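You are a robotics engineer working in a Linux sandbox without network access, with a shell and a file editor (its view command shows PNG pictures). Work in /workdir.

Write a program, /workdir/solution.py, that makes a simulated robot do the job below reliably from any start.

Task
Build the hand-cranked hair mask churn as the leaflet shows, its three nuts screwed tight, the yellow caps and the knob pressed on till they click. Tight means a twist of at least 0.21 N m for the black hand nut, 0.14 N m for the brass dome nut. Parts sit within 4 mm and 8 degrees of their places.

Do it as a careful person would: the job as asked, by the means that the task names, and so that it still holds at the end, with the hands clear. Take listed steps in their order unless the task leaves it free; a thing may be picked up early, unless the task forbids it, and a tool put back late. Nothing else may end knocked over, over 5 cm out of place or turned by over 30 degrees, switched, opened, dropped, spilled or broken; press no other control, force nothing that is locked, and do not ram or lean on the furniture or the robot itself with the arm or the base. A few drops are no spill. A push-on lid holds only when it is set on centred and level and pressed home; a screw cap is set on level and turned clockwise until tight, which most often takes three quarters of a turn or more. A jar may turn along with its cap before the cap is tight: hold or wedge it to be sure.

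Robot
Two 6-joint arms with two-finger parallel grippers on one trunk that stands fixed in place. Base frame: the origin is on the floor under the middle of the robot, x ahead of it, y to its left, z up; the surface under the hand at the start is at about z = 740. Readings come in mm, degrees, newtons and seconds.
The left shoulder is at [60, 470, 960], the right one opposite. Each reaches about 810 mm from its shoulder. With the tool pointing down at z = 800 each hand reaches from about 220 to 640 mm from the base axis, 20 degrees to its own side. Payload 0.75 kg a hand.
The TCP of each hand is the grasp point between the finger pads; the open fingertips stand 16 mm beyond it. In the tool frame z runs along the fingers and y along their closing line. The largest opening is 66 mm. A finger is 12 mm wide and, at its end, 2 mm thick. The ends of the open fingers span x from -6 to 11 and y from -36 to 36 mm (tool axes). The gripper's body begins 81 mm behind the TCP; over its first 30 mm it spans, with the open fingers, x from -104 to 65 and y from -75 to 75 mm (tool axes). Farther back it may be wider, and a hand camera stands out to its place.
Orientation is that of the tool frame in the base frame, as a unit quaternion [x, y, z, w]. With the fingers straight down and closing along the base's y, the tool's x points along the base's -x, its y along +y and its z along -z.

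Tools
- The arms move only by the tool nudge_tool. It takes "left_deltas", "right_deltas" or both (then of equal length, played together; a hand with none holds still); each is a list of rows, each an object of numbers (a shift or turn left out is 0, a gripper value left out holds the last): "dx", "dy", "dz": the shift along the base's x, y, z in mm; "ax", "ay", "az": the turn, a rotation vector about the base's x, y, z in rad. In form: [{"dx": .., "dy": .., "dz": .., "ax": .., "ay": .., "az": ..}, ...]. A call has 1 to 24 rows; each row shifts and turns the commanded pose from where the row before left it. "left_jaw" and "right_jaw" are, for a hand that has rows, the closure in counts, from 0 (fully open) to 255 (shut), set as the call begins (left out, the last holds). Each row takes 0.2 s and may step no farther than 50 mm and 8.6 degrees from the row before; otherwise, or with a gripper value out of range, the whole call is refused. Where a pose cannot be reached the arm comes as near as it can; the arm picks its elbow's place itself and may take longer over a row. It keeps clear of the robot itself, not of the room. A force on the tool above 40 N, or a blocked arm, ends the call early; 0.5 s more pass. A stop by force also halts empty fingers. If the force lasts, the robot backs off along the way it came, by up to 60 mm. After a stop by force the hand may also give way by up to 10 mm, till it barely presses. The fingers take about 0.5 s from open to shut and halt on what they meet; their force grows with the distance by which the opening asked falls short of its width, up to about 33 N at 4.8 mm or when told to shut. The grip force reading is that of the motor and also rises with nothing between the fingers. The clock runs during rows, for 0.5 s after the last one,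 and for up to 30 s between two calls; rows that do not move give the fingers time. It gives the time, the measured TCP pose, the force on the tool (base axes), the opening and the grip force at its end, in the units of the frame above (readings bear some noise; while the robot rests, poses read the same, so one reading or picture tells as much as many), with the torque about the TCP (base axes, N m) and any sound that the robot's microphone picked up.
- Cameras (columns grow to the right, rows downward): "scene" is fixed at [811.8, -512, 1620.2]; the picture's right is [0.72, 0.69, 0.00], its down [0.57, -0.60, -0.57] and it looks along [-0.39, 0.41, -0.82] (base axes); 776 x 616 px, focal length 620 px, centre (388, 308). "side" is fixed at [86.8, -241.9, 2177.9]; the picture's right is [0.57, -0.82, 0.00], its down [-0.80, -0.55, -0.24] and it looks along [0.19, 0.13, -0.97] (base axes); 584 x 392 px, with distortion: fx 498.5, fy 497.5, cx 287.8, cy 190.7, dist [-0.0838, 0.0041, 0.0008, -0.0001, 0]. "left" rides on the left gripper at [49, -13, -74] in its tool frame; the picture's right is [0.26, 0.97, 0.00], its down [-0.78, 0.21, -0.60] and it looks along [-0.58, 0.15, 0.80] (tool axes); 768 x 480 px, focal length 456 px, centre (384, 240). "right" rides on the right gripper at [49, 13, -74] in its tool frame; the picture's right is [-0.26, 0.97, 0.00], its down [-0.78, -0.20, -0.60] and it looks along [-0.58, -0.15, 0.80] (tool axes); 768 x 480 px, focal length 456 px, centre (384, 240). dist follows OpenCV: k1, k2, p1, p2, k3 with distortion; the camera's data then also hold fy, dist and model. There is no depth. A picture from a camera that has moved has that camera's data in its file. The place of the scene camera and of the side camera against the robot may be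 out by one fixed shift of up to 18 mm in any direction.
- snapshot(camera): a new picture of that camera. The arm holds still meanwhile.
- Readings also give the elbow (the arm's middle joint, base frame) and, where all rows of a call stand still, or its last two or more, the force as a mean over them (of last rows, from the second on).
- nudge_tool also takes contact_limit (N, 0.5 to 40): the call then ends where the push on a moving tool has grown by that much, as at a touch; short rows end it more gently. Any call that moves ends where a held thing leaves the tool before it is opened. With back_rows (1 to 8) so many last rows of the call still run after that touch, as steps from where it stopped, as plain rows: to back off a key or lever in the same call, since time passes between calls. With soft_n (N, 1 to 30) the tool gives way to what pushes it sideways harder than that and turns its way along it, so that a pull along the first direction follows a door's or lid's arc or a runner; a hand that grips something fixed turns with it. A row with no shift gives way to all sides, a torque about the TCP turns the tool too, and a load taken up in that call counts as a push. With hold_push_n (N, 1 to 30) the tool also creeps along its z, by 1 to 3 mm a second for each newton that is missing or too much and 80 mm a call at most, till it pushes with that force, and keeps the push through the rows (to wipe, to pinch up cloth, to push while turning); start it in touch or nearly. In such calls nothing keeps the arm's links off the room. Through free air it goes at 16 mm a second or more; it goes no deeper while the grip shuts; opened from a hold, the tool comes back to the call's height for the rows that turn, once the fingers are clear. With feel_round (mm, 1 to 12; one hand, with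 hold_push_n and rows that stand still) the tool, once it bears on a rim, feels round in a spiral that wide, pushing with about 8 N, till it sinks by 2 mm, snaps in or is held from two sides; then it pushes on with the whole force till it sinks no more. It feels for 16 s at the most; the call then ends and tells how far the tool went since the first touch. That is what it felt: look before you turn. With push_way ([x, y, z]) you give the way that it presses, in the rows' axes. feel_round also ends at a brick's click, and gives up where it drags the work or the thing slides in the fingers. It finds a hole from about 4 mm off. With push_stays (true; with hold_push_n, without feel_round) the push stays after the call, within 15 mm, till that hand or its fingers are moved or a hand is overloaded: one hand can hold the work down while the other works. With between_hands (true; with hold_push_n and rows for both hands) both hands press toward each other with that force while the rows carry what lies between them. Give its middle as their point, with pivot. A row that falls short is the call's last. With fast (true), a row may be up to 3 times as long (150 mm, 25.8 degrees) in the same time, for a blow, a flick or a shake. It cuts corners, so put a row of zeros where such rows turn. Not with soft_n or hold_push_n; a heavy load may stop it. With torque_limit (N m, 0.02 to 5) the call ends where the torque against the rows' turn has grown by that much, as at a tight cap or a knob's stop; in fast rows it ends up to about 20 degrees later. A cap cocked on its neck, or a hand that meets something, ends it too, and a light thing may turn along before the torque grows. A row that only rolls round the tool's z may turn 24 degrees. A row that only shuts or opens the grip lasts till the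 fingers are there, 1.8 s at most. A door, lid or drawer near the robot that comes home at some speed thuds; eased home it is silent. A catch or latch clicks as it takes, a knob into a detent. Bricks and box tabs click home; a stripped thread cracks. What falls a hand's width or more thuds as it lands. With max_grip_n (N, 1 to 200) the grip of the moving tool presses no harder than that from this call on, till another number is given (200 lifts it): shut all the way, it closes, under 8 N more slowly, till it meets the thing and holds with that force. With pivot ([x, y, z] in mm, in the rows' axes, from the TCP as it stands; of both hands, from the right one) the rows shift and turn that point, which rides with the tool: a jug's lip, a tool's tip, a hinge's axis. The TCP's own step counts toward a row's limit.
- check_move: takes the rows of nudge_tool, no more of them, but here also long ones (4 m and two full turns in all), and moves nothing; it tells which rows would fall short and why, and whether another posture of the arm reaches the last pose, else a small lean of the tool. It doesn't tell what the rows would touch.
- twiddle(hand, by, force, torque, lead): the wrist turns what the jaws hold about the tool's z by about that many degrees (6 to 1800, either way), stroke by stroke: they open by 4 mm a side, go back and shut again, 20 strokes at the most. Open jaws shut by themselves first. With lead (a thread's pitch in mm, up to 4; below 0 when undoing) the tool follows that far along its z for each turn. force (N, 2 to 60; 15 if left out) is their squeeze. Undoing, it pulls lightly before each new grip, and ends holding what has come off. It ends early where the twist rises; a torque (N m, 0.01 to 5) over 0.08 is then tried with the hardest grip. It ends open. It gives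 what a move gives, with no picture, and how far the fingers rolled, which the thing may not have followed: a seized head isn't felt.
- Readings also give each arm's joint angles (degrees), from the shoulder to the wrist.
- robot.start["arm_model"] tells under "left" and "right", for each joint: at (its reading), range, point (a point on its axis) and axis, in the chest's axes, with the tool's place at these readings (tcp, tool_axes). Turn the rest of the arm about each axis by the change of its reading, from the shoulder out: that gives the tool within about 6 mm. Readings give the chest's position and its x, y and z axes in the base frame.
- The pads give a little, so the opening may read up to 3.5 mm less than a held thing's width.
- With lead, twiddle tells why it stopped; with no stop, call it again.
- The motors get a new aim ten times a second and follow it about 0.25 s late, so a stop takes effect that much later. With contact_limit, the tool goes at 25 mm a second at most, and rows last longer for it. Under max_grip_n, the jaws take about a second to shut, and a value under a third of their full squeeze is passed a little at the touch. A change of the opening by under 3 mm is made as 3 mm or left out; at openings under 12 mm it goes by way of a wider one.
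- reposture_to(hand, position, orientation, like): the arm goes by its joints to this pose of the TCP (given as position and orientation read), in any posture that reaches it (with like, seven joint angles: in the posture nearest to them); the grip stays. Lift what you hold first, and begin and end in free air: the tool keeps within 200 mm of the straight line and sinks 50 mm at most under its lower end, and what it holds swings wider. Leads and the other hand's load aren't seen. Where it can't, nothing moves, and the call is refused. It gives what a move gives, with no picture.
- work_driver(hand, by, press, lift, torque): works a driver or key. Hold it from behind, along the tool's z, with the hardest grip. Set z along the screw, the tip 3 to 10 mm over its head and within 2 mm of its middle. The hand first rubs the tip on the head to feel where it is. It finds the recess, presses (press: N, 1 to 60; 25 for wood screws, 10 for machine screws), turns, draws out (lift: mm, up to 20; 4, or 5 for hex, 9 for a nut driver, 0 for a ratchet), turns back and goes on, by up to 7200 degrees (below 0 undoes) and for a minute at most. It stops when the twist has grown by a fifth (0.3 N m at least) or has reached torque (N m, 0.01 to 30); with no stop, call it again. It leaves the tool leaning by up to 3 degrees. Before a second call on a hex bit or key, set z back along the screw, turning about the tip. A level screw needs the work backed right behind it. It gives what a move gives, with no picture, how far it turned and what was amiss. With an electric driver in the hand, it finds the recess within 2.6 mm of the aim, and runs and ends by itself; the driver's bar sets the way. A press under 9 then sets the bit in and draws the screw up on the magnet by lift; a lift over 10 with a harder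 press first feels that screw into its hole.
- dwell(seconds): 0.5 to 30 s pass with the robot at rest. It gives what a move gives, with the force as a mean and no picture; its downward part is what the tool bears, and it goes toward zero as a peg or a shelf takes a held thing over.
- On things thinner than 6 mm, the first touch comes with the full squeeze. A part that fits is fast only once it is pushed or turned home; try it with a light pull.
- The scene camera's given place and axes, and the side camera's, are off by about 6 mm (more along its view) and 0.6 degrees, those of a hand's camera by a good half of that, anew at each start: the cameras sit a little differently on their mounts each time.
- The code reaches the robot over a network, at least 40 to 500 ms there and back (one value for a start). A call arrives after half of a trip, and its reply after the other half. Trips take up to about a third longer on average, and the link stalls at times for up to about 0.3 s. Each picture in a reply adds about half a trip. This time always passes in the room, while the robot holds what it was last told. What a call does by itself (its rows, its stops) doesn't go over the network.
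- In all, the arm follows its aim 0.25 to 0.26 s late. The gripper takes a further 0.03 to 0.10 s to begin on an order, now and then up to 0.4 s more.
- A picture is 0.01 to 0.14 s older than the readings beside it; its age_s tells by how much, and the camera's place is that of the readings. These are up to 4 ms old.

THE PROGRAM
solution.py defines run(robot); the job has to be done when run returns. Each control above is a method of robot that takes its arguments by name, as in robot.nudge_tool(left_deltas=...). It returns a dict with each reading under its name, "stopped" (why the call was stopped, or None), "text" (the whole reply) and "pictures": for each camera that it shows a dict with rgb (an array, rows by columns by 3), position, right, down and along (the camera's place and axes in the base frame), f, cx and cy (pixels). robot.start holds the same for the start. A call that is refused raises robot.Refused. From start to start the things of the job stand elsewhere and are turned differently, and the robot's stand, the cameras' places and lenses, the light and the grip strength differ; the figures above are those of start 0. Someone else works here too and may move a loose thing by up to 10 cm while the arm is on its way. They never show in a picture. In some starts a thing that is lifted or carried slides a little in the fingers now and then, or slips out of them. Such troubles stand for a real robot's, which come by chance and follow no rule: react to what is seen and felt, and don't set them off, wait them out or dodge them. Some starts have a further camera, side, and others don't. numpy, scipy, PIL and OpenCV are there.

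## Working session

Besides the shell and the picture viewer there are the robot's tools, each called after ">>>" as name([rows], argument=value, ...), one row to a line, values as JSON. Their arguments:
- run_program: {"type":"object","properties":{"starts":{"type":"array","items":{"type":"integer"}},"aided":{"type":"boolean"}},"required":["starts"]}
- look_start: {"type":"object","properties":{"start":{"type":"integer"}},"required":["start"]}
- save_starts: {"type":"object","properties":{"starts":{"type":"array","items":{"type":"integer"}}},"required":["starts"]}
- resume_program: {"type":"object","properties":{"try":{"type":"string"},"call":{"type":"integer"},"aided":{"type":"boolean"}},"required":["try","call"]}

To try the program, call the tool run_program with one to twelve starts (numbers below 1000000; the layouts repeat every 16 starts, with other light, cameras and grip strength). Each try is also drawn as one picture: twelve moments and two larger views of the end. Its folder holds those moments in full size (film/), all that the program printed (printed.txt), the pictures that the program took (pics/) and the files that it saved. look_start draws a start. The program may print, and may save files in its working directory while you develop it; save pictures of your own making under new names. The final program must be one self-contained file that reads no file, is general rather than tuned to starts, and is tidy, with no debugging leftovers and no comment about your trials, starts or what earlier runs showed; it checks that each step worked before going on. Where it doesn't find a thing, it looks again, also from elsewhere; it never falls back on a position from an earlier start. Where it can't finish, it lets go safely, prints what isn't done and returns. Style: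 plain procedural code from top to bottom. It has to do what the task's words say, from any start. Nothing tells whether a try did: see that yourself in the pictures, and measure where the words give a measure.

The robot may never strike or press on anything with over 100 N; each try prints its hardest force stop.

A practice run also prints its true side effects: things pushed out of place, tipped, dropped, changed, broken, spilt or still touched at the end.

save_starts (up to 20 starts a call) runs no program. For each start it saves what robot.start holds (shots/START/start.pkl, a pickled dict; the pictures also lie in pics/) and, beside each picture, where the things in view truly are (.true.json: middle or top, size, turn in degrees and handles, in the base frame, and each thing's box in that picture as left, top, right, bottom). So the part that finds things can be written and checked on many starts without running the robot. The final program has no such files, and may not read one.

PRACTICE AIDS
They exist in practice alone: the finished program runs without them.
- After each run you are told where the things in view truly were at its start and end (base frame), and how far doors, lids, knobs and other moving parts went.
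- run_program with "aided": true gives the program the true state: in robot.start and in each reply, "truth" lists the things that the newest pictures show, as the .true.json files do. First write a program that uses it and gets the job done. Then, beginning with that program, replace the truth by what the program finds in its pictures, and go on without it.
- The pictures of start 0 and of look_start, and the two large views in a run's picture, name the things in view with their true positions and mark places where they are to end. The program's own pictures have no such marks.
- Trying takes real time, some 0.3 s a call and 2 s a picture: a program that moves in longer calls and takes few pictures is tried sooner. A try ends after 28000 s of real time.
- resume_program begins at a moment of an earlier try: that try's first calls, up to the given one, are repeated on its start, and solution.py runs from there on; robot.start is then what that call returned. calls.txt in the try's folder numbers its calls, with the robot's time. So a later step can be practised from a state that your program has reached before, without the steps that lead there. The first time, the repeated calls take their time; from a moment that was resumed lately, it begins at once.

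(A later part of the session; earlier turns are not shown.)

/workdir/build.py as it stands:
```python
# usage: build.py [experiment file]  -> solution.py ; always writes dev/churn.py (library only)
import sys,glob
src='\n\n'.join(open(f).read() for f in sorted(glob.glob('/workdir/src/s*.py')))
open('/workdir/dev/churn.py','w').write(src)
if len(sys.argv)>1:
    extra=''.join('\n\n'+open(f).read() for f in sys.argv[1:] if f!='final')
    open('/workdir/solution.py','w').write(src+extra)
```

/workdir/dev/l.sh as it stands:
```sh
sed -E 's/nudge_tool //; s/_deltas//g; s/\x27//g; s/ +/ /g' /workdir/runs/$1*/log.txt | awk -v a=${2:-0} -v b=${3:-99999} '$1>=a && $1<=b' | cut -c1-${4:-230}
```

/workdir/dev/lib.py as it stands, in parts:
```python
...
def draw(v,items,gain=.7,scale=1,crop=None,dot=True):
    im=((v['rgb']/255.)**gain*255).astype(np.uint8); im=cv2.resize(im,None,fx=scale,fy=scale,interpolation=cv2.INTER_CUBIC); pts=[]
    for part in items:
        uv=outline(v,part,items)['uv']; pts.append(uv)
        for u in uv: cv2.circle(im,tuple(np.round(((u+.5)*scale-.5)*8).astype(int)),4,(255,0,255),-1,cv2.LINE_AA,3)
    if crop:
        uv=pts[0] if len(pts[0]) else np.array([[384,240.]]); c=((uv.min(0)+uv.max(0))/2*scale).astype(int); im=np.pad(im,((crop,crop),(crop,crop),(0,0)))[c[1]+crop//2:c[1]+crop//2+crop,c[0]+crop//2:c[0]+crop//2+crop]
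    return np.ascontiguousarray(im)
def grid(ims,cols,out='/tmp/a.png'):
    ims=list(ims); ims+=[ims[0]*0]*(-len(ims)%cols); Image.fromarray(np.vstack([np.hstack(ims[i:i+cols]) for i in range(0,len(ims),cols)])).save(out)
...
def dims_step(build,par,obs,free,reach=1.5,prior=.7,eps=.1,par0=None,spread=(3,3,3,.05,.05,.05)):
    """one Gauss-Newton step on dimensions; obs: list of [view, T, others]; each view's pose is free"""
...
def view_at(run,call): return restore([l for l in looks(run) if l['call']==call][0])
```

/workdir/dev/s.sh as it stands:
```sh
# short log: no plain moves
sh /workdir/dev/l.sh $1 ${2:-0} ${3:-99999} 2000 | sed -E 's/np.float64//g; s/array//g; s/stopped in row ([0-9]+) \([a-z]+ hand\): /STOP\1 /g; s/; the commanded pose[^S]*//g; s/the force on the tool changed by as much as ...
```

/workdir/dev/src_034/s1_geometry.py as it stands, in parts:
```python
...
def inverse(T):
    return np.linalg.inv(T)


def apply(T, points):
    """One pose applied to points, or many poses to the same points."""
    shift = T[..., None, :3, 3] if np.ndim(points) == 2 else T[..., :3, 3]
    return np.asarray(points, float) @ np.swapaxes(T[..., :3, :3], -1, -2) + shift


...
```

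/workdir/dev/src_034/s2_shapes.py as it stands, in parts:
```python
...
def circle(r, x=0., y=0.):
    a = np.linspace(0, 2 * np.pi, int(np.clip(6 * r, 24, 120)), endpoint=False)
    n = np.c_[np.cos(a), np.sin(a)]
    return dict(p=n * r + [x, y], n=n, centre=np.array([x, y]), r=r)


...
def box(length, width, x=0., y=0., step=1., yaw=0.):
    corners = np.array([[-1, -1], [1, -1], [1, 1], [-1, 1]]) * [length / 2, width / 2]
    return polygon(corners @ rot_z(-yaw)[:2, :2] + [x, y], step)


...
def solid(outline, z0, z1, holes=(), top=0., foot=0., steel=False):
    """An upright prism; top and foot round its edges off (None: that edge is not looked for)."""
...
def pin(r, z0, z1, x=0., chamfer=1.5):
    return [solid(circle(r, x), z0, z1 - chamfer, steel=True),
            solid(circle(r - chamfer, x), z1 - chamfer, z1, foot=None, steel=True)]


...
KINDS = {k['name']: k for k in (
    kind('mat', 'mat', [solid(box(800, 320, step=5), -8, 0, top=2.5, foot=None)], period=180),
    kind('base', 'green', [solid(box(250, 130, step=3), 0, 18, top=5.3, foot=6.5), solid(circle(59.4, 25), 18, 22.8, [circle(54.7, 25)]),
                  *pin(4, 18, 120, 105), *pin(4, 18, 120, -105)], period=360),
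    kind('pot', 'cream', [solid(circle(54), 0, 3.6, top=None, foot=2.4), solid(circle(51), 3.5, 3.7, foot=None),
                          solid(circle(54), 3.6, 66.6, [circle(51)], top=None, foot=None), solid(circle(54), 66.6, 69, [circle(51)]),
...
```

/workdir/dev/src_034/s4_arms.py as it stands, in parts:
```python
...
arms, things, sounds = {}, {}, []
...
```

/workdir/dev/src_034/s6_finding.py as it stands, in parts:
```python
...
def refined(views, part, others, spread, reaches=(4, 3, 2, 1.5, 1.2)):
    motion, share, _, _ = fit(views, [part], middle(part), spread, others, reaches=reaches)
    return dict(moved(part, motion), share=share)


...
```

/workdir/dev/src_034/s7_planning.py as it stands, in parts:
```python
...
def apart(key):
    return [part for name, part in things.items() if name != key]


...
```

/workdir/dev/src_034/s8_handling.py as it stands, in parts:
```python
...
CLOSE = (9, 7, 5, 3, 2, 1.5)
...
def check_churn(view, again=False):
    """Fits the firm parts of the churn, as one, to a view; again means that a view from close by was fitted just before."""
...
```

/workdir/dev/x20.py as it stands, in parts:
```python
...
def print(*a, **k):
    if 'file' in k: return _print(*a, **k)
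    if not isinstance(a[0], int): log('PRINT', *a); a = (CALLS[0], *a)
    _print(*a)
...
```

```bash
cd /workdir; sh dev/s.sh 033_start5 924 1066 220
```

```text
924 churn True ((0.68), 908) [-0.9 -0.1 -1. ] [-0.2 0.3 -0.1] z -0.8
924 slid [506. 143.2 747.3] [462. -76.8 747.3] [461.5 -70.9 747.2] 610 564
924 plan dome nut [461.5 -70.9] 1.2 [(right, (1.2), tilt, 0, ([ 459.7, -115.2, 907.4]))]
927 part dome nut False 0.89 [0. 0. 0.] [0. 0. 0.] at [-255.2 -5.3 -0.4] tool [-9.4 -2. 35.6]
927 PRINT Trouble: the dome nut is not where it was.
939 found dome nut 0.83 [ 464.7 -307.9 756.3] tilt 0 was [ 453.1 -326. 756.3]
939 plan dome nut [461.5 -70.9] 1.2 [(right, (1.2), tilt, 0, ([ 459.7, -115.2, 907.4]))]
941 part dome nut True 0.85 [-0.3 -0.1 0.4] [-0.1 0.1 -0. ] at [-236.6 -15.5 0.1] tool [-10.1 -2. 33.9]
945 {right: 1, max_grip_n: 200, right_jaw: 255} t=1811 r p=[ 463.6 -310.7 766.7] F=[0.9 0.6 5.5] w=22.6 g=33.1 
949 grip True ((0.93), 51) [ 0.4 -0. -0.6] [0.1 0.2 0. ]
949 churn True ((0.59), 549) [0.4 1. 0.2] [ 0.1 -0.2 -0. ] z -0.6
953 hover 19 [-0.2 0.2 18.8]
954 grip True ((0.91), 51) [ 0.3 0.1 -0.3] [-0.1 -0.1 -0. ]
954 churn True ((0.61), 544) [-0.1 -0.7 0. ] [-0. 0. 0.1] z -0.6
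955 hover 19 [-0.5 0.6 20.2]
956 grip True ((0.89), 51) [ 0. 0. -0.] [-0.1 -0.2 -0. ]
956 churn True ((0.62), 546) [-0.2 0.1 0.1] [-0. 0. 0.1] z -0.5
956 aimed dome nut right [-0.4 0.5 20.1] mine [-44.6 0.5 188.6] yaw -75.0 tilt 0.3 | host | cam [-27.5 46.2 95.7]
960 lower 7 False [0.1 0.1 9.6] [ 0.5 0.2 14.8]
963 grip True ((0.93), 51) [-0.3 -0. 0.4] [-0.1 -0.1 0. ]
963 churn True ((0.6), 589) [ 0. -0.3 -0.2] [-0. 0.1 -0.3] z -0.7
966 hover 19 [ 0.2 -0.5 19.4]
967 grip True ((0.9), 52) [ 0.2 0. -0.2] [-0. -0. -0.]
967 churn True ((0.65), 572) [ 0.3 -0.2 0.2] [-0. 0. 0.1] z -0.4
967 aimed dome nut right [-0.3 -0.3 19.3] mine [-45.3 0.2 187.8] yaw -74.9 tilt 0.2 | host | cam [-26.8 45.8 96.4]
970 lower 7 False [-0.8 0.4 9.8] [ 2.2 1.1 13.5]
973 grip True ((0.98), 52) [-0.7 -0.1 0.7] [-0. -0.1 0. ]
973 churn True ((0.62), 567) [-0.4 -0.2 0.1] [ 0.1 -0. -0.4] z -0.4
975 hover 19 [-0.5 0.5 18.2]
976 grip True ((0.87), 52) [ 0.1 0. -0.2] [-0.1 -0.1 -0. ]
976 churn True ((0.61), 543) [-0.4 -0.5 0.1] [-0. 0. 0.] z -0.2
977 hover 19 [-0.2 -0. 18.9]
978 grip True ((0.89), 52) [ 0.1 0. -0.1] [-0.1 -0.1 -0. ]
978 churn True ((0.66), 580) [ 0.4 -0.1 -0.1] [-0. -0. 0.1] z -0.3
978 aimed dome nut right [-0.9 0.1 19.1] mine [-44.8 -0.3 187.6] yaw -74.9 tilt 0.2 | host | cam [-26.8 45.9 97. ]
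981 lower 7 True [0.3 0.4 9.3] [ 0.7 1.2 12.1]
984 lower 7 True [0.3 0.4 9.2] [ 1.1 1.4 14.6]
985 bear 3 [-44.6 -0.1 169.5] [-4.9 -3.1 4.9]
986 {right: 7, torque_limit: 0.15} t=1876 r p=[ 459.6 -117.4 934.4] F=[-3.3 -4.1 4.5] w=22.6 g=32.5 
986 roll 145.3 [ 0.1 0.3 -0.4 -0.2 0.3] M [0.21, 0.0, 0.04] tilt 0.9 True
989 roll -299.5 [-0.1 0.4 -0.3 -0.1 0.3] M [0.05, -0.06, 0.04] tilt 1.7 True
990 churn True ((0.64), 484) [ 0.8 0.3 -0.5] [ 0.1 -0.3 -0.4] z -0.8
990 part dome nut True 0.88 [0.4 0.3 0.1] [ 0.1 -0. -0.1] at [-44.2 -0.9 169.8] tool [ 0.7 1.2 14.3]
996 {right: 1, max_grip_n: 12, right_jaw: 255} t=1892 r p=[ 461. -117.3 936.4] F=[1.7 2.8 5.5] w=23.6 g=9.6 
997 {right: 18, torque_limit: 0.12} t=1896 r p=[ 459.1 -116.7 934.8] F=[-3. -2. -0.7] w=23.2 g=9.7 
997 roll 279.2 [ 0.2 0.1 0.1 -0.1 0.1] M [0.01, 0.09, -0.01] tilt 0.2 True
999 roll -279.2 [-0.2 0. -0. 0.1 0.1] M [-0.17, 0.1, -0.01] tilt 0.3 True
1000 churn True ((0.65), 503) [-0. -0.2 0.2] [-0. 0. -0.1] z -0.6
1000 part dome nut True 0.86 [-0.1 -0.3 -0.9] [ 0.1 -0. -0. ] at [-44.3 -0.8 168.6] tool [ 0.2 0.6 18.6]
1001 {right: 1, max_grip_n: 12, right_jaw: 255} t=1903 r p=[ 460.2 -117.4 933.3] F=[0.5 0.6 0.7] w=22.9 g=9.8 
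1002 {right: 18, torque_limit: 0.12} t=1907 r p=[ 459.2 -117. 932.3] F=[-2.8 -1.6 0.8] w=22.9 g=10.0 
1002 roll 278.8 [ 0.1 0.2 -0.1 0.1 0.2] M [0.12, 0.0, 0.06] tilt 0.4 True
1004 roll -278.7 [ 0. 0. 0.3 -0.1 -0.2] M [0.11, -0.12, -0.02] tilt 0.5 True
1005 churn True ((0.65), 490) [ 0. 0.4 -0.1] [ 0. -0. -0.] z -0.8
1005 part dome nut True 0.88 [ 0. 0.4 -1. ] [ 0.1 -0. -0.3] at [-44.2 -0.9 167.8] tool [ 0.8 1.1 15.9]
1011 {right: 1, max_grip_n: 12, right_jaw: 255} t=1921 r p=[ 459.7 -117.7 935.7] F=[-0.9 -1.4 2.7] w=23.2 g=10.0 
1012 {right: 18, torque_limit: 0.12} t=1925 r p=[ 459.5 -117.7 934.7] F=[0.8 0.7 2.3] w=23.2 g=9.6 
1012 roll 279.5 [-0. 0.3 -0.3 0.2 0.4] M [0.0, 0.18, 0.02] tilt 0.5 True
1014 roll -279.4 [-0.1 0.1 0.5 0. -0.2] M [0.14, -0.11, -0.02] tilt 0.9 True
1015 churn True ((0.63), 467) [ 0.6 -0.2 0.2] [-0. -0. -0.1] z -0.6
1015 part dome nut True 0.86 [ 0.1 -0.3 -1.2] [ 0. 0. -0.2] at [-44.4 -0.5 166.4] tool [ 1.8 0.5 17.6]
1016 {right: 1, max_grip_n: 12, right_jaw: 255} t=1931 r p=[ 458.8 -117.9 931.2] F=[1.4 1.7 2.9] w=23.6 g=9.7 
1017 {right: 18, torque_limit: 0.12} t=1936 r p=[ 459.7 -117.9 930.8] F=[-2.4 -3.3 0.4] w=23.2 g=10.1 
1017 roll 279.1 [-0. 0.2 -0.4 -0.1 0.2] M [0.05, -0.16, 0.05] tilt 0.9 True
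1019 roll -278.6 [ 0. 0. 0.6 -0.2 -0.6] M [-0.04, 0.01, 0.01] tilt 1.0 True
1020 churn True ((0.66), 491) [-0.7 -0.1 -0.3] [-0. -0. 0.2] z -0.9
1020 part dome nut True 0.85 [-0.3 0.1 -1.1] [ 0.1 0. -0.3] at [-44.2 -0.7 165.7] tool [ 0.5 0.8 15.6]
1026 {right: 1, max_grip_n: 12, right_jaw: 255} t=1950 r p=[ 459.3 -118. 931.5] F=[-3.1 -3.7 1.5] w=22.9 g=9.7 
1027 {right: 18, torque_limit: 0.12} t=1954 r p=[ 459.3 -117.5 930.5] F=[-0.6 -0.2 0.1] w=22.9 g=9.4 
1027 roll 279.4 [ 0.2 0.4 -0.5 -0.2 0.4] M [0.08, 0.0, 0.04] tilt 0.3 True
1029 roll -280.0 [-0.1 -0. 1. 0. -0.6] M [0.07, -0.13, -0.01] tilt 0.6 True
1030 churn True ((0.64), 480) [ 0.7 -0.2 0.1] [-0. -0. -0.1] z -0.8
1030 part dome nut True 0.79 [ 0.7 -0.1 -0.5] [ 0.1 -0. -0.3] at [-44.2 -0.9 165. ] tool [ 2.5 1.2 13.9]
1036 {right: 1, max_grip_n: 12, right_jaw: 255} t=1969 r p=[ 460.4 -117.6 930.1] F=[-1.6 -1.9 0.8] w=23.2 g=9.4 
1037 {right: 18, torque_limit: 0.12} t=1973 r p=[ 459.3 -116.9 929.1] F=[3. 3.2 5.3] w=23.2 g=9.8 
1037 roll 279.8 [ 0.2 0.1 -0. -0. 0.1] M [-0.15, 0.15, 0.02] tilt 0.4 True
1039 roll -279.7 [-0. -0. 0.7 -0.2 -0.6] M [0.05, -0.15, 0.05] tilt 0.5 True
1040 churn True ((0.67), 492) [-0.6 0.3 0.1] [0. 0. 0.2] z -0.7
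1040 part dome nut True 0.79 [-0.3 0.3 -0.8] [ 0.1 0. -0.4] at [-44.1 -0.9 164.1] tool [ 0.7 1.5 14.8]
1045 {right: 1, max_grip_n: 12, right_jaw: 255} t=1985 r p=[ 460. -117.7 928.7] F=[-0.6 -0.1 3.1] w=23.2 g=9.6 
1046 {right: 18, torque_limit: 0.12} t=1990 r p=[ 459.1 -117.2 927. ] F=[-4.6 -4. 0.4] w=23.6 g=9.6 
1046 roll 279.5 [ 0.2 0.1 0.2 -0.3 -0.2] M [0.1, -0.17, 0.05] tilt 0.6 True
1048 roll -279.5 [-0.2 0. 0.2 0.2 -0. ] M [-0.11, 0.08, -0.02] tilt 0.8 True
1049 churn True ((0.61), 479) [ 0.1 -0.3 -0.1] [-0. 0. -0.1] z -0.8
1049 part dome nut True 0.77 [-0. -0.2 -1.2] [ 0.1 0. -0.5] at [-44.1 -0.9 163. ] tool [ 1.7 0.3 15.6]
1055 {right: 1, max_grip_n: 12, right_jaw: 255} t=2004 r p=[ 461.5 -117.5 930.3] F=[2.1 3. 7.9] w=23.2 g=10.4 
1056 {right: 18, torque_limit: 0.12} t=2006 r p=[ 462.7 -124.7 928.9] F=[-1.3 -2. -1. ] w=21.4 g=9.0 STOP7 the torque grew by the amount asked
1056 roll 77.9 [-0.5 0.1 0.2 -0.3 0.9] M [-0.09, 0.16, -0.06] tilt 0.5 False
1057 {right: 1, max_grip_n: 200, right_jaw: 255} t=2006 r p=[ 462.8 -124.6 928.9] F=[-0.2 -0.5 0.2] w=20.5 g=32.9 
1058 {right: 24, torque_limit: 0.22} t=2012 r p=[ 462.4 -127. 929.1] F=[-3.9 -2.8 -0.7] w=19.2 g=27.9 STOP17 the torque grew by the amount asked
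1058 roll 12.1 [-0.1 -0.1 0.1 -0.3 0.4] M [0.12, -0.2, 0.07] tilt 1.0 False
1062 churn True ((0.64), 875) [ 0.3 -0.6 0.5] [-0.1 0.1 -0. ] z -0.3
1062 part dome nut True 0.89 [0.1 0.9 0.9] [-0.1 0. -0. ] at [-44.1 -0.1 160.9] tool [ 8.1 8.7 34.8]
1062 verify dome nut 0.89 mine [-45. -0. 168.5] yaw 138.0 tilt 0.0
1062 DONE 18 dome nut t=2016 07:22
1062 plan knob [462.7 -72.4] 4.3 [(right, (4.3), tilt, 50, ([ 414.8, -113.8, 907.8]))]
1065 part knob False 0.83 [0. 0. 0.] [0. 0. 0.] at [-252.8 47.1 10.2] tool [-20. 25.3 28.7]
1065 PRINT Trouble: the knob is not where it was.
```

```bash
cd /workdir; for r in 033_start5 033_start12 031_start2 031_start5; do echo == $r; sh dev/s.sh $r 0 9999 220 | grep -B2 -A3 -E "STOP.*torque" | grep -v -E "^--|churn|part" | cut -c1-190; done
```

```text
== 033_start5
436 {left: 1, max_grip_n: 12, left_jaw: 255} t=810 l p=[464.3 78.8 875.9] F=[-1. 0.9 2.5] w=29.1 g=9.7 
437 {left: 18, torque_limit: 0.12} t=812 l p=[465.8 77.6 875.9] F=[-4.7 3.9 -1.3] w=29.1 g=8.7 STOP8 the torque grew by the amount asked
437 roll 93.8 [-0. 0.4 -0.9 0.1 0.3] M [-0.04, -0.14, -0.05] tilt 0.3 False
438 {left: 1, max_grip_n: 200, left_jaw: 255} t=812 l p=[465.7 77.6 875.9] F=[-5.8 6.3 -3.2] w=28.5 g=32.7 
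439 {left: 24, torque_limit: 0.3} t=820 l p=[465.6 77.3 875.9] F=[-7.7 6.8 -3.2] w=27.6 g=30.5 
448 {left: 1, max_grip_n: 12, left_jaw: 255} t=838 l p=[464.3 78.3 874.3] F=[-0.7 0.6 2.4] w=29.1 g=9.9 
449 {left: 18, torque_limit: 0.12} t=839 l p=[464.3 78.2 874.7] F=[-5.1 6. -4.3] w=29.4 g=11.1 STOP2 the torque grew by the amount asked
449 roll 3.8 [-0. 0.1 -0.2 -0. 0.2] M [-0.15, -0.13, -0.17] tilt 0.8 False
450 {left: 1, max_grip_n: 200, left_jaw: 255} t=840 l p=[464.4 78.2 874.6] F=[ 4.8 -5.1 6.6] w=28.8 g=31.2 
451 {left: 24, torque_limit: 0.3} t=842 l p=[464.4 78.2 874.6] F=[ 3.5 -2.2 2. ] w=28.8 g=31.1 STOP5 the torque grew by the amount asked
451 roll 0.3 [ 0. 0.2 -0.3 -0.1 0.3] M [-0.05, 0.41, 0.0] tilt 0.8 False
546 {right: 1, max_grip_n: 12, right_jaw: 255} t=1018 r p=[ 463.2 -132.2 874.6] F=[ 0.2 -0.1 4.7] w=28.8 g=9.6 
547 {right: 18, torque_limit: 0.12} t=1020 r p=[ 464.6 -133.9 874.2] F=[-2. -1.4 -1.6] w=28.2 g=8.8 STOP7 the torque grew by the amount asked
547 roll 77.0 [-0.2 0.1 -0.1 0. 0.2] M [0.0, 0.02, -0.09] tilt 0.2 False
548 {right: 1, max_grip_n: 200, right_jaw: 255} t=1021 r p=[ 464.7 -133.9 874.2] F=[-3. -3.4 0.1] w=27.6 g=32.6 
549 {right: 24, torque_limit: 0.3} t=1022 r p=[ 464.7 -133.9 874.1] F=[-0.2 -0.4 0.9] w=27.6 g=32.6 STOP5 the torque grew by the amount asked
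549 roll 1.2 [ 0. 0. 0. -0.1 -0. ] M [0.15, 0.19, -0.01] tilt 0.3 False
1055 {right: 1, max_grip_n: 12, right_jaw: 255} t=2004 r p=[ 461.5 -117.5 930.3] F=[2.1 3. 7.9] w=23.2 g=10.4 
1056 {right: 18, torque_limit: 0.12} t=2006 r p=[ 462.7 -124.7 928.9] F=[-1.3 -2. -1. ] w=21.4 g=9.0 STOP7 the torque grew by the amount asked
1056 roll 77.9 [-0.5 0.1 0.2 -0.3 0.9] M [-0.09, 0.16, -0.06] tilt 0.5 False
1057 {right: 1, max_grip_n: 200, right_jaw: 255} t=2006 r p=[ 462.8 -124.6 928.9] F=[-0.2 -0.5 0.2] w=20.5 g=32.9 
1058 {right: 24, torque_limit: 0.22} t=2012 r p=[ 462.4 -127. 929.1] F=[-3.9 -2.8 -0.7] w=19.2 g=27.9 STOP17 the torque grew by the amount asked
1058 roll 12.1 [-0.1 -0.1 0.1 -0.3 0.4] M [0.12, -0.2, 0.07] tilt 1.0 False
== 033_start12
527 {left: 1, max_grip_n: 12, left_jaw: 255} t=997 l p=[460.2 74.6 874.6] F=[-0.5 1. 3.6] w=29.0 g=9.3 
528 {left: 18, torque_limit: 0.12} t=999 l p=[464.7 76.3 874.5] F=[ 1.9 -3. 3.3] w=28.3 g=9.0 STOP6 the torque grew by the amount asked
528 roll 68.7 [ 0.3 0.3 -0.5 0.3 -0.2] M [-0.12, 0.01, -0.18] tilt 0.5 False
529 {left: 1, max_grip_n: 200, left_jaw: 255} t=1000 l p=[464.6 76.4 874.6] F=[-3.4 4.3 -2. ] w=27.6 g=32.6 
530 {left: 24, torque_limit: 0.3} t=1003 l p=[465. 76.1 874.5] F=[ 7.4 -7.1 5.4] w=27.6 g=32.1 STOP10 the torque grew by the amount asked
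530 roll 4.8 [ 0.1 0.1 -0.3 -0.2 0.2] M [0.22, 0.41, -0.08] tilt 0.3 False
623 {right: 1, max_grip_n: 12, right_jaw: 255} t=1177 r p=[ 458.2 -142.6 874.3] F=[-1.7 -1.4 1.3] w=29.4 g=9.8 
624 {right: 18, torque_limit: 0.12} t=1179 r p=[ 458. -140.8 874.2] F=[-2.6 -3. -2.5] w=29.4 g=9.4 STOP4 the torque grew by the amount asked
624 roll 49.1 [ 0.1 -0. 0. 0.3 -0.3] M [0.11, -0.17, -0.13] tilt 0.6 False
625 {right: 1, max_grip_n: 200, right_jaw: 255} t=1180 r p=[ 458.1 -140.7 874.2] F=[ 0. -0.2 0.9] w=28.7 g=31.4 
626 {right: 24, torque_limit: 0.3} t=1187 r p=[ 458.3 -140.3 874.2] F=[-2.6 -1.8 -2.4] w=28.7 g=31.3 STOP16 the torque grew by the amount asked
626 roll 12.3 [ 0.1 0.1 -0.1 -0.3 -0. ] M [0.04, -0.17, 0.02] tilt 0.2 False
1102 {right: 1, max_grip_n: 12, right_jaw: 255} t=2059 r p=[ 455.9 -129.5 929.3] F=[ 1. -0.5 6.1] w=22.8 g=10.0 
1103 {right: 18, torque_limit: 0.12} t=2062 r p=[ 456.4 -137.6 927.1] F=[0.8 0.4 1.8] w=20.6 g=9.8 STOP7 the torque grew by the amount asked
1103 roll 89.7 [-0.6 0. 0.4 -0.3 1. ] M [-0.15, 0.05, -0.15] tilt 1.1 False
1104 {right: 1, max_grip_n: 200, right_jaw: 255} t=2063 r p=[ 456.5 -137.6 927.1] F=[2.9 3. 6.1] w=20.6 g=32.7 
1105 {right: 24, torque_limit: 0.22} t=2067 r p=[ 455.3 -138.5 927. ] F=[-3.8 -2.4 -3.4] w=19.9 g=30.5 STOP12 the torque grew by the amount asked
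1105 roll 7.6 [ 0. 0. -0. -0.1 0.5] M [0.18, -0.32, -0.04] tilt 1.5 False
== 031_start2
== 031_start5
343 {right: 1, max_grip_n: 12, right_jaw: 255} t=703 r p=[ 458.1 -131.4 873.8] F=[0.9 1.1 2.4] w=28.2 g=10.1 
344 {right: 18, torque_limit: 0.12} t=705 r p=[ 457.6 -130.7 874. ] F=[-2.8 -1.9 -0.7] w=28.2 g=9.5 STOP7 the torque grew by the amount askedSTOP7 the torque grew by the amount asked
344 roll 73.1 [ 0.1 0. -0.1 0. 0.2] M [0.03, -0.15, -0.16] tilt 0.4 STOP7 the torque grew by the amount asked
345 {right: 1, max_grip_n: 200, right_jaw: 255} t=706 r p=[ 457.7 -130.6 874. ] F=[-1.8 -1. 0.5] w=27.6 g=32.3 
346 {right: 24, torque_limit: 0.3} t=709 r p=[ 457.6 -130.5 874. ] F=[-4.2 -3.3 0.1] w=27.6 g=32.8 STOP7 the torque grew by the amount askedSTOP7 the torque grew by the amount asked
346 roll 2.6 [ 0.1 -0. 0.1 -0.1 -0.1] M [0.25, -0.53, -0.06] tilt 0.4 STOP7 the torque grew by the amount asked
350 verify nut 0.66 mine [-105. 0. 116.] yaw 60.6 tilt 0.0
```

```bash
cd /workdir; sh dev/s.sh 033_start12 294 408 200; echo; sh dev/s.sh 033_start5 276 308 200
```

```text
294 churn True ((0.63), 730) [ 0.4 1.2 -0.2] [-0.1 0. 0. ] z -0.7
294 part sleeve 2 True 0.9 [-0.4 0.4 0.3] [ 0.1 0.1 -0. ] at [105.4 0.4 18.3] tool [-26.1 16.3 90.1]
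294 verify sleeve 2 0.9 mine [105. 0. 59.] yaw -89.9 tilt 0.0 true [106. -0.9 59. ] yaw 1.0 tilt 0 z [ 18. 100.]
294 DONE 5 sleeve t=568 06:36
294 plan bridge [465.7 -33.1] 4.6 [(left, (4.6), tilt, 35, ([465.7, -32.9, 847.3]))]
297 part bridge True 0.84 [ 0.5 0.4 -0.3] [ 0.1 -0.1 0.1] at [ 45.5 107.5 8.3] tool [128.2 20.3 100.6]
302 {left: 1, max_grip_n: 200, left_jaw: 255} t=586 l p=[353.8 27.3 770.6] F=[-4.3 4.5 3.4] w=49.7 g=33.2 
308 hover 45 [-0. 0.7 44.8]
309 grip True ((0.85), 452) [-0.5 0.1 0. ] [ 0. 0.1 -0.2]
311 churn True ((0.77), 355) [ 0.1 -1.3 -0.2] [ 0.1 -0. -0.1] z -0.9
311 watch [ 1. -1.3 1.5] [ 0.1 -0.2 -0.1]
313 hover 45 [ 0.3 -0.4 46.3]
314 grip True ((0.83), 452) [-0. 0. 0.] [ 0. 0. -0.]
316 churn True ((0.74), 416) [-1.1 -0.6 -1.6] [0. 0.3 0. ] z -0.8
316 watch [-0.6 0.2 -0.8] [ 0.1 0.3 -0. ]
316 aimed bridge left [ 0.6 -0.2 46.5] mine [ 0.7 0. 182. ] yaw 0.2 tilt 0.4 true [ -0. -1. 182.] yaw 0.0 tilt 0 z [146. 218.] | host | cam [102.6 14.2 48.2]
318 lower 31 True [ 0.3 -0.5 31.8] [ 1.9 -0.8 0.8]
321 lower 0.5 False [-2.9 -3.8 19.9] [-0.4 1.1 8.4]
324 hover 45 [-0.2 0.4 46.4]
325 grip True ((0.84), 450) [0.2 0. 0.2] [0. 1.1 0. ]
327 churn True ((0.79), 374) [-0.4 0. -1. ] [-0.1 0. 0.1] z -1.0
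327 watch [ 0.3 0.3 -1.1] [-0.2 0.1 0.1]
333 hover 45 [ 0.3 0.1 44.6]
334 grip True ((0.84), 451) [-0. -0. 0.] [-0. 0. 0.]
336 churn True ((0.76), 376) [-1.1 -0.8 -0.3] [ 0. -0. -0.1] z -1.4
336 watch [-0.1 0.1 0.6] [ 0.2 -0.1 -0.1]
336 aimed bridge left [ 0.7 -0.2 43.2] mine [ 0.6 -0.2 178.7] yaw -0.1 tilt 0.2 true [ -0. -1. 179.] yaw -1.0 tilt 0 z [143. 215.] | host | cam [103.2 13.4 47.1]
339 lower 31 True [ 1.5 -1. 29.7] [ 1.8 -1.7 -0.5]
343 lower 0.5 False [ 0.2 -1. 12.5] [-1.6 3.1 8.6]
347 hover 45 [-0.4 0.4 44.8]
348 grip True ((0.83), 437) [-0.7 -0. -0.6] [ 0. -3.2 0.1]
350 churn True ((0.78), 403) [-0.4 -0. -0.4] [-0.1 -0. 0.1] z -1.0
350 watch [-0.5 -0.2 -0.2] [-0.1 0.1 -0. ]
350 aimed bridge left [-0.6 0.3 45.6] mine [ 2.5 0.3 181.1] yaw -0.2 tilt 3.0 true [ 2. -1. 180.] yaw -1.0 tilt 3 z [138. 222.] | host | cam [103.5 13.3 46.1]
353 lower 31 True [ 1.2 -0.6 31.2] [ 2. -0.9 0.8]
358 lower 0.5 False [-0.1 -0.3 4.3] [-8.1 6.4 2.7]
361 hover 45 [-0.2 0.6 46.3]
362 grip True ((0.83), 453) [ 0.4 -0. 0.3] [-0. 1.8 -0. ]
364 churn True ((0.8), 323) [ 0.8 -0.1 0.3] [ 0. -0.2 -0. ] z -0.5
364 watch [ 0.4 0.1 -0. ] [-0. -0.1 0. ]
369 hover 45 [-0.3 -0.8 46.9]
370 grip True ((0.83), 452) [-0. 0. 0.] [-0. 0. 0.]
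372 churn True ((0.8), 391) [ 0.1 -0.2 -0.1] [-0. -0. 0.] z -0.9
372 watch [-0.2 -0.1 -0.2] [-0. 0.1 -0. ]
372 aimed bridge left [-0.2 -0.7 46.9] mine [ -1.2 -0.6 182.4] yaw -0.0 tilt 0.3 true [ -1. -2. 181.] yaw -1.0 tilt 0 z [145. 218.] | host | cam [102.6 13.6 48.3]
374 lower 31 True [-0.3 0. 30.6] [-0.9 1.5 0.1]
376 lower 0.5 False [-1.3 -2.5 20.9] [ 2.1 -1.4 10.2]
384 hover 45 [ 0.4 -0.8 43.8]
385 grip True ((0.84), 451) [ 0.2 -0. 0.1] [ 0. 0.9 -0. ]
387 churn True ((0.79), 355) [ 0.6 -0.6 0.2] [ 0. -0.2 -0.1] z -0.8
387 watch [ 0.1 -0. 0.3] [ 0.1 -0.1 -0.1]
392 hover 45 [-0.4 0.1 45.4]
393 grip True ((0.84), 451) [0. 0. 0.] [-0. 0. 0.]
395 churn True ((0.8), 333) [ 0.2 -0.1 0.2] [-0.1 -0.1 0.1] z -0.5
395 watch [0. 0.1 0.1] [-0.1 0. 0.1]
395 aimed bridge left [-0.5 0.1 44.6] mine [ -0.7 1.3 180.1] yaw -0.0 tilt 0.3 true [ -1. 0. 180.] yaw -1.0 tilt 0 z [144. 216.] | host | cam [102.8 13.5 47.8]
398 lower 31 True [ 0.2 1.5 30.5] [ 0.7 -1.7 0.3]
402 lower 0.5 True [1.1 1.8 0.9] [-2.5 4.4 -0.3]
408 churn True ((0.84), 624) [-0.8 0.5 0.6] [ 0.1 -0.2 -0.1] z -0.1
408 part bridge True 0.88 [-0.1 0.6 0.1] [-0. 0.2 0. ] at [ 0.6 0.1 100.1] tool [49.2 5.4 64.4]
408 verify bridge 0.88 mine [ -0. -0. 135.5] yaw 0.1 tilt 0.0 true [ 0. 0. 135.] yaw 0.0 tilt 0 z [100. 171.]
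408 DONE 6 bridge t=766 06:41
408 plan nut [465.4 -33.3] 6.1 [(right, (0.2), tilt, 10, ([324., 0., 748.])), (left, (2.9), tilt, 0, ([464.1, 71.7, 855.9]))]
408 plan nut [461.4 -5.3] 4.7 [(right, (0.2), tilt, 10, ([324., 0., 748.])), (left, (1.6), tilt, 0, ([461.2, 99.7, 855.9]))]
408 plan nut [453.4 -33.3] 5.0 [(right, (0.2), tilt, 10, ([324., 0., 748.])), (left, (1.8), tilt, 0, ([434.9, 70.1, 855.9]))]

276 churn True ((0.67), 723) [1. 0.8 0.4] [-0.1 -0.1 0.3] z 0.1
276 part sleeve 2 True 0.88 [-0. 0. -0.3] [-0.2 0. -0. ] at [105. 0. 17.7] tool [-30.8 -17.7 91.8]
276 verify sleeve 2 0.88 mine [105. -0. 59.] yaw -149.6 tilt 0.0 true [105. -2. 59.] yaw -62.0 tilt 0 z [ 18. 100.]
276 DONE 5 sleeve t=519 06:35
276 plan bridge [466. -24.8] 4.8 [(left, (4.8), tilt, 35, ([466. , -25. , 848.1]))]
279 part bridge True 0.87 [-0.2 -0.4 -0.2] [-0.1 0. -0.1] at [ 36.3 112.2 7.5] tool [130.2 16. 104.8]
284 {left: 1, max_grip_n: 200, left_jaw: 255} t=537 l p=[351.3 25. 772.1] F=[-1.7 2. 4.3] w=49.9 g=32.9 
289 hover 45 [ 0.2 -0.3 46.6]
290 grip True ((0.83), 436) [-1.2 0.1 -0.1] [-0.1 -0.1 -0.4]
292 churn True ((0.81), 385) [ 0.5 0.2 -0.4] [-0.1 0. -0.2] z -0.2
292 watch [ 1. -0.5 0.8] [-0.2 -0.2 -0.2]
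294 hover 45 [ 0.3 -0.1 44.8]
295 grip True ((0.83), 437) [-0. 0. 0.] [-0. 0. -0.]
297 churn True ((0.8), 395) [-1.2 0.5 -1.6] [ 0.1 0.2 -0.1] z -0.7
297 watch [-0.3 -0.1 -0.9] [-0. 0. -0.1]
297 aimed bridge left [ 0.5 -0. 45.5] mine [ 0.4 0. 181. ] yaw 0.1 tilt 0.3 true [ 0. -1. 181.] yaw 0.0 tilt 0 z [145. 217.] | host | cam [100.3 14.1 47.9]
299 lower 31 True [ 0.8 0.5 30.3] [ 1.6 -0.8 -0.8]
302 lower 0.5 True [1.2 1.3 0.4] [-4. 3. -0.3]
308 churn True ((0.83), 648) [-0.5 1.5 0.1] [ 0.1 -0. 0.1] z 0.1
308 part bridge True 0.85 [-0.1 0.5 0.2] [0.1 0.2 0. ] at [ 0.5 0.1 100.2] tool [50.6 5.9 66.8]
308 verify bridge 0.85 mine [ 0. 0. 135.5] yaw 0.4 tilt 0.0 true [ 1. -1. 135.] yaw 0.0 tilt 0 z [100. 171.]
308 DONE 6 bridge t=580 06:37
308 plan nut [466.3 -24. ] 5.8 [(right, (0.4), tilt, 5, ([320., 0., 748.])), (left, (2.3), tilt, 0, ([466.2, 81.1, 856.1]))]
```

```bash
cd /workdir; for r in runs/02[3-9]* runs/03*; do [ -f $r/log.txt ] && { echo == $r; sh dev/s.sh ${r#runs/} 0 9999 200 | awk '/plan bridge/{p=1} p&&/plan bridge|aimed bridge|lower|verify bridge/{print} /verify bridge/{p=0}' | cut -c1-170 | head -12; }; done
```

```text
== runs/023_start1
== runs/024_start1
== runs/025_start1
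== runs/025_start2
== runs/026_start1
233 plan bridge 5.6 [(left, (5.6), tilt, 35, ([457.3, -26.2, 846.9]))]
250 aimed bridge [ 0.2 -0. 30. ] mine [ 0.2 0.1 165.5] yaw -0.3 tilt 0.2 true [ 0. -2. 165.] yaw 1.0 tilt 0 z [129. 201.] | host 
251 lower 13 False [-0.1 -2. 20.2] [1.3 0.3 2.7]
254 lower -4 False [ 1.7 -1.9 11.5] [-1.5 1.4 -1.4]
257 lower -4 True [1.3 2.1 1. ] [-1.5 1.8 8.1]
262 verify bridge True 0.86 mine [ 0.7 0.7 135.7] yaw -0.3 tilt 0.3 true [ 0. 0. 135.] yaw 0.0 tilt 0 z [100. 171.]
== runs/026_start2
238 plan bridge 5.8 [(left, (5.8), tilt, 35, ([458.1, -21.8, 848.4]))]
267 aimed bridge [-1.5 -0.9 36. ] mine [ -0.7 -0.7 171.5] yaw 0.2 tilt 1.3 true [ -1. 1. 173.] yaw -1.0 tilt 1 z [134. 211.] | host 
268 lower 13 True [ 0.3 -4.8 12.5] [ 3.9 -2.8 1.4]
269 lower -4 False [-0.1 -5.3 12.5] [-1.6 0.4 0.6]
272 lower -4 False [-0.6 -1.7 7.9] [-2.5 1.3 3.2]
293 aimed bridge [ 3.4 -0.5 22.3] mine [ 3.1 -0.9 157.8] yaw 0.3 tilt 0.8 true [ 3. -1. 158.] yaw 1.0 tilt 1 z [121. 195.] | host 
294 lower 13 False [ 2.8 -1.1 19.8] [-4.9 4.8 4.3]
297 lower -4 False [ 1. -0.1 14.1] [-4.6 4.6 3.3]
304 verify bridge True 0.85 mine [ 2.2 1. 135.7] yaw -1.3 tilt 0.2 true [ 0. 0. 135.] yaw 0.0 tilt 0 z [100. 171.]
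== runs/027_start2
== runs/027_start5
== runs/028_start2
== runs/028_start5
== runs/029_start5
== runs/031_start2
== runs/031_start5
240 plan bridge 6.6 [(left, (6.6), tilt, -40, ([460.7, -23.3, 848.5]))]
260 aimed bridge left [-0.4 -0.1 45.6] mine [ -0.3 0.1 181.1] yaw 0.2 tilt 0.4 true [ 0. -1. 181.] yaw 0.0 tilt 0 z [145. 217.] | host | cam [ 31. -12.5 100. ]
262 lower 0.5 True [-0.5 0.7 0.2] [-3.5 1.9 -0.2]
268 verify bridge 0.75 mine [ 0. 0. 135.5] yaw 0.1 tilt 0.0 true [ 0. 0. 135.] yaw 0.0 tilt 0 z [100. 171.]
== runs/032_start5
== runs/033_start12
294 plan bridge [465.7 -33.1] 4.6 [(left, (4.6), tilt, 35, ([465.7, -32.9, 847.3]))]
316 aimed bridge left [ 0.6 -0.2 46.5] mine [ 0.7 0. 182. ] yaw 0.2 tilt 0.4 true [ -0. -1. 182.] yaw 0.0 tilt 0 z [146. 218.] | host | cam [102.6 14.2 48.2]
318 lower 31 True [ 0.3 -0.5 31.8] [ 1.9 -0.8 0.8]
321 lower 0.5 False [-2.9 -3.8 19.9] [-0.4 1.1 8.4]
336 aimed bridge left [ 0.7 -0.2 43.2] mine [ 0.6 -0.2 178.7] yaw -0.1 tilt 0.2 true [ -0. -1. 179.] yaw -1.0 tilt 0 z [143. 215.] | host | cam [103.2 13.4 47.1]
339 lower 31 True [ 1.5 -1. 29.7] [ 1.8 -1.7 -0.5]
343 lower 0.5 False [ 0.2 -1. 12.5] [-1.6 3.1 8.6]
350 aimed bridge left [-0.6 0.3 45.6] mine [ 2.5 0.3 181.1] yaw -0.2 tilt 3.0 true [ 2. -1. 180.] yaw -1.0 tilt 3 z [138. 222.] | host | cam [103.5 13.3 46.1]
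353 lower 31 True [ 1.2 -0.6 31.2] [ 2. -0.9 0.8]
358 lower 0.5 False [-0.1 -0.3 4.3] [-8.1 6.4 2.7]
372 aimed bridge left [-0.2 -0.7 46.9] mine [ -1.2 -0.6 182.4] yaw -0.0 tilt 0.3 true [ -1. -2. 181.] yaw -1.0 tilt 0 z [145. 218.] | host | cam [102.6 13.6 48.3]
374 lower 31 True [-0.3 0. 30.6] [-0.9 1.5 0.1]
== runs/033_start5
276 plan bridge [466. -24.8] 4.8 [(left, (4.8), tilt, 35, ([466. , -25. , 848.1]))]
297 aimed bridge left [ 0.5 -0. 45.5] mine [ 0.4 0. 181. ] yaw 0.1 tilt 0.3 true [ 0. -1. 181.] yaw 0.0 tilt 0 z [145. 217.] | host | cam [100.3 14.1 47.9]
299 lower 31 True [ 0.8 0.5 30.3] [ 1.6 -0.8 -0.8]
302 lower 0.5 True [1.2 1.3 0.4] [-4. 3. -0.3]
308 verify bridge 0.85 mine [ 0. 0. 135.5] yaw 0.4 tilt 0.0 true [ 1. -1. 135.] yaw 0.0 tilt 0 z [100. 171.]
```

```bash
cd /workdir; export OMP_NUM_THREADS=1; python3 build.py; cat > dev/d_bridge.py <<'E'
from lib import *
obs=[]
for run,calls in (('033_start5',(279,292,297,308)),('033_start12',(297,311,316,327,336,364,372,387,395,408))):
    for c in calls:
        v=view_at(run,c); check_churn(v) if c not in (279,297) or (run=='033_start5' and c==297) else 0
        b=refined([v],things['bridge'],apart('bridge'),[3,3,3,.02,.02,.02],CLOSE)
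        print(run,c,round(b['share'],2),(inverse(things['base']['T'])@b['T'])[:3,3],'cam',apply(inverse(b['T']),v['T'][:3,3]))
        obs.append([v,b['T'],[dict(p) for p in apart('bridge')]])
def build(p): return [solid(box(p['L'],p['W'],step=2),0,p['H'],[circle(p['h1'],105),circle(p['h1'],-105),circle(p['h2'],5),circle(p['h2'],45)],top=p['top'],foot=p['foot']),*pin(4,p['H'],71,-45)]
par=dict(L=240,W=50,H=8,h1=4.4,h2=9.5,top=.3,foot=.3)
for i in range(5):
    q,sd=dims_step(build,par,obs,list(par)); par['top']=max(par['top'],.05); par['foot']=max(par['foot'],.05); print(par,q.mean().round(3))
print(sd)
grid([draw(o[0],[dict(KINDS['bridge'],T=o[1])]) for o in (obs[2],obs[3],obs[6],obs[4])],2)
E
python3 dev/d_bridge.py
```

```text
033_start5 279 0.87 [ 36.2  112.23   7.42] cam [212.72  29.57 137.31]
033_start5 292 0.81 [ -0.72   0.09 146.62] cam [-164.02   89.99  201.48]
033_start5 297 0.8 [  0.37  -0.28 145.71] cam [-170.76   88.37  207.71]
033_start5 308 0.85 [  1.52   0.62 100.71] cam [133.11  20.12  98.71]
033_start12 297 0.84 [ 45.32 107.48   8.17] cam [212.92  33.73 133.82]
033_start12 311 0.78 [  1.09   0.99 143.58] cam [-162.49   85.2   196.94]
033_start12 316 0.79 [  0.28  -0.37 147.04] cam [-163.74   86.25  196.9 ]
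033_start12 327 0.79 [ -0.81   0.89 147.28] cam [-159.6    84.93  195.31]
033_start12 336 0.79 [  0.57  -0.24 144.  ] cam [-164.8    84.89  197.13]
033_start12 364 0.78 [ -1.35   0.75 145.88] cam [-159.22   84.34  199.79]
033_start12 372 0.81 [ -1.45  -0.72 147.15] cam [-161.42   86.07  190.48]
033_start12 387 0.79 [  0.83   0.34 143.28] cam [-162.64   89.32  202.03]
033_start12 395 0.78 [ -0.64   1.28 145.29] cam [-160.75   83.11  192.81]
033_start12 408 0.87 [  1.32   0.66 100.5 ] cam [134.61  18.9   95.98]
{'L': 240.189, 'W': 50.003, 'H': 7.847, 'h1': 4.438, 'h2': 9.568, 'top': 0.29, 'foot': 0.05} 0.821
{'L': 240.248, 'W': 49.999, 'H': 7.719, 'h1': 4.447, 'h2': 9.595, 'top': 0.3, 'foot': 0.05} 0.834
{'L': 240.239, 'W': 49.982, 'H': 7.613, 'h1': 4.443, 'h2': 9.599, 'top': 0.31, 'foot': 0.05} 0.837
{'L': 240.23, 'W': 49.969, 'H': 7.547, 'h1': 4.437, 'h2': 9.597, 'top': 0.309, 'foot': 0.05} 0.837
{'L': 240.215, 'W': 49.955, 'H': 7.508, 'h1': 4.433, 'h2': 9.594, 'top': 0.302, 'foot': 0.05} 0.836
{'L': np.float64(0.2), 'W': np.float64(0.15), 'H': np.float64(0.07), 'h1': np.float64(0.05), 'h2': np.float64(0.03), 'top': np.float64(0.21), 'foot': np.float64(0.32)}
```

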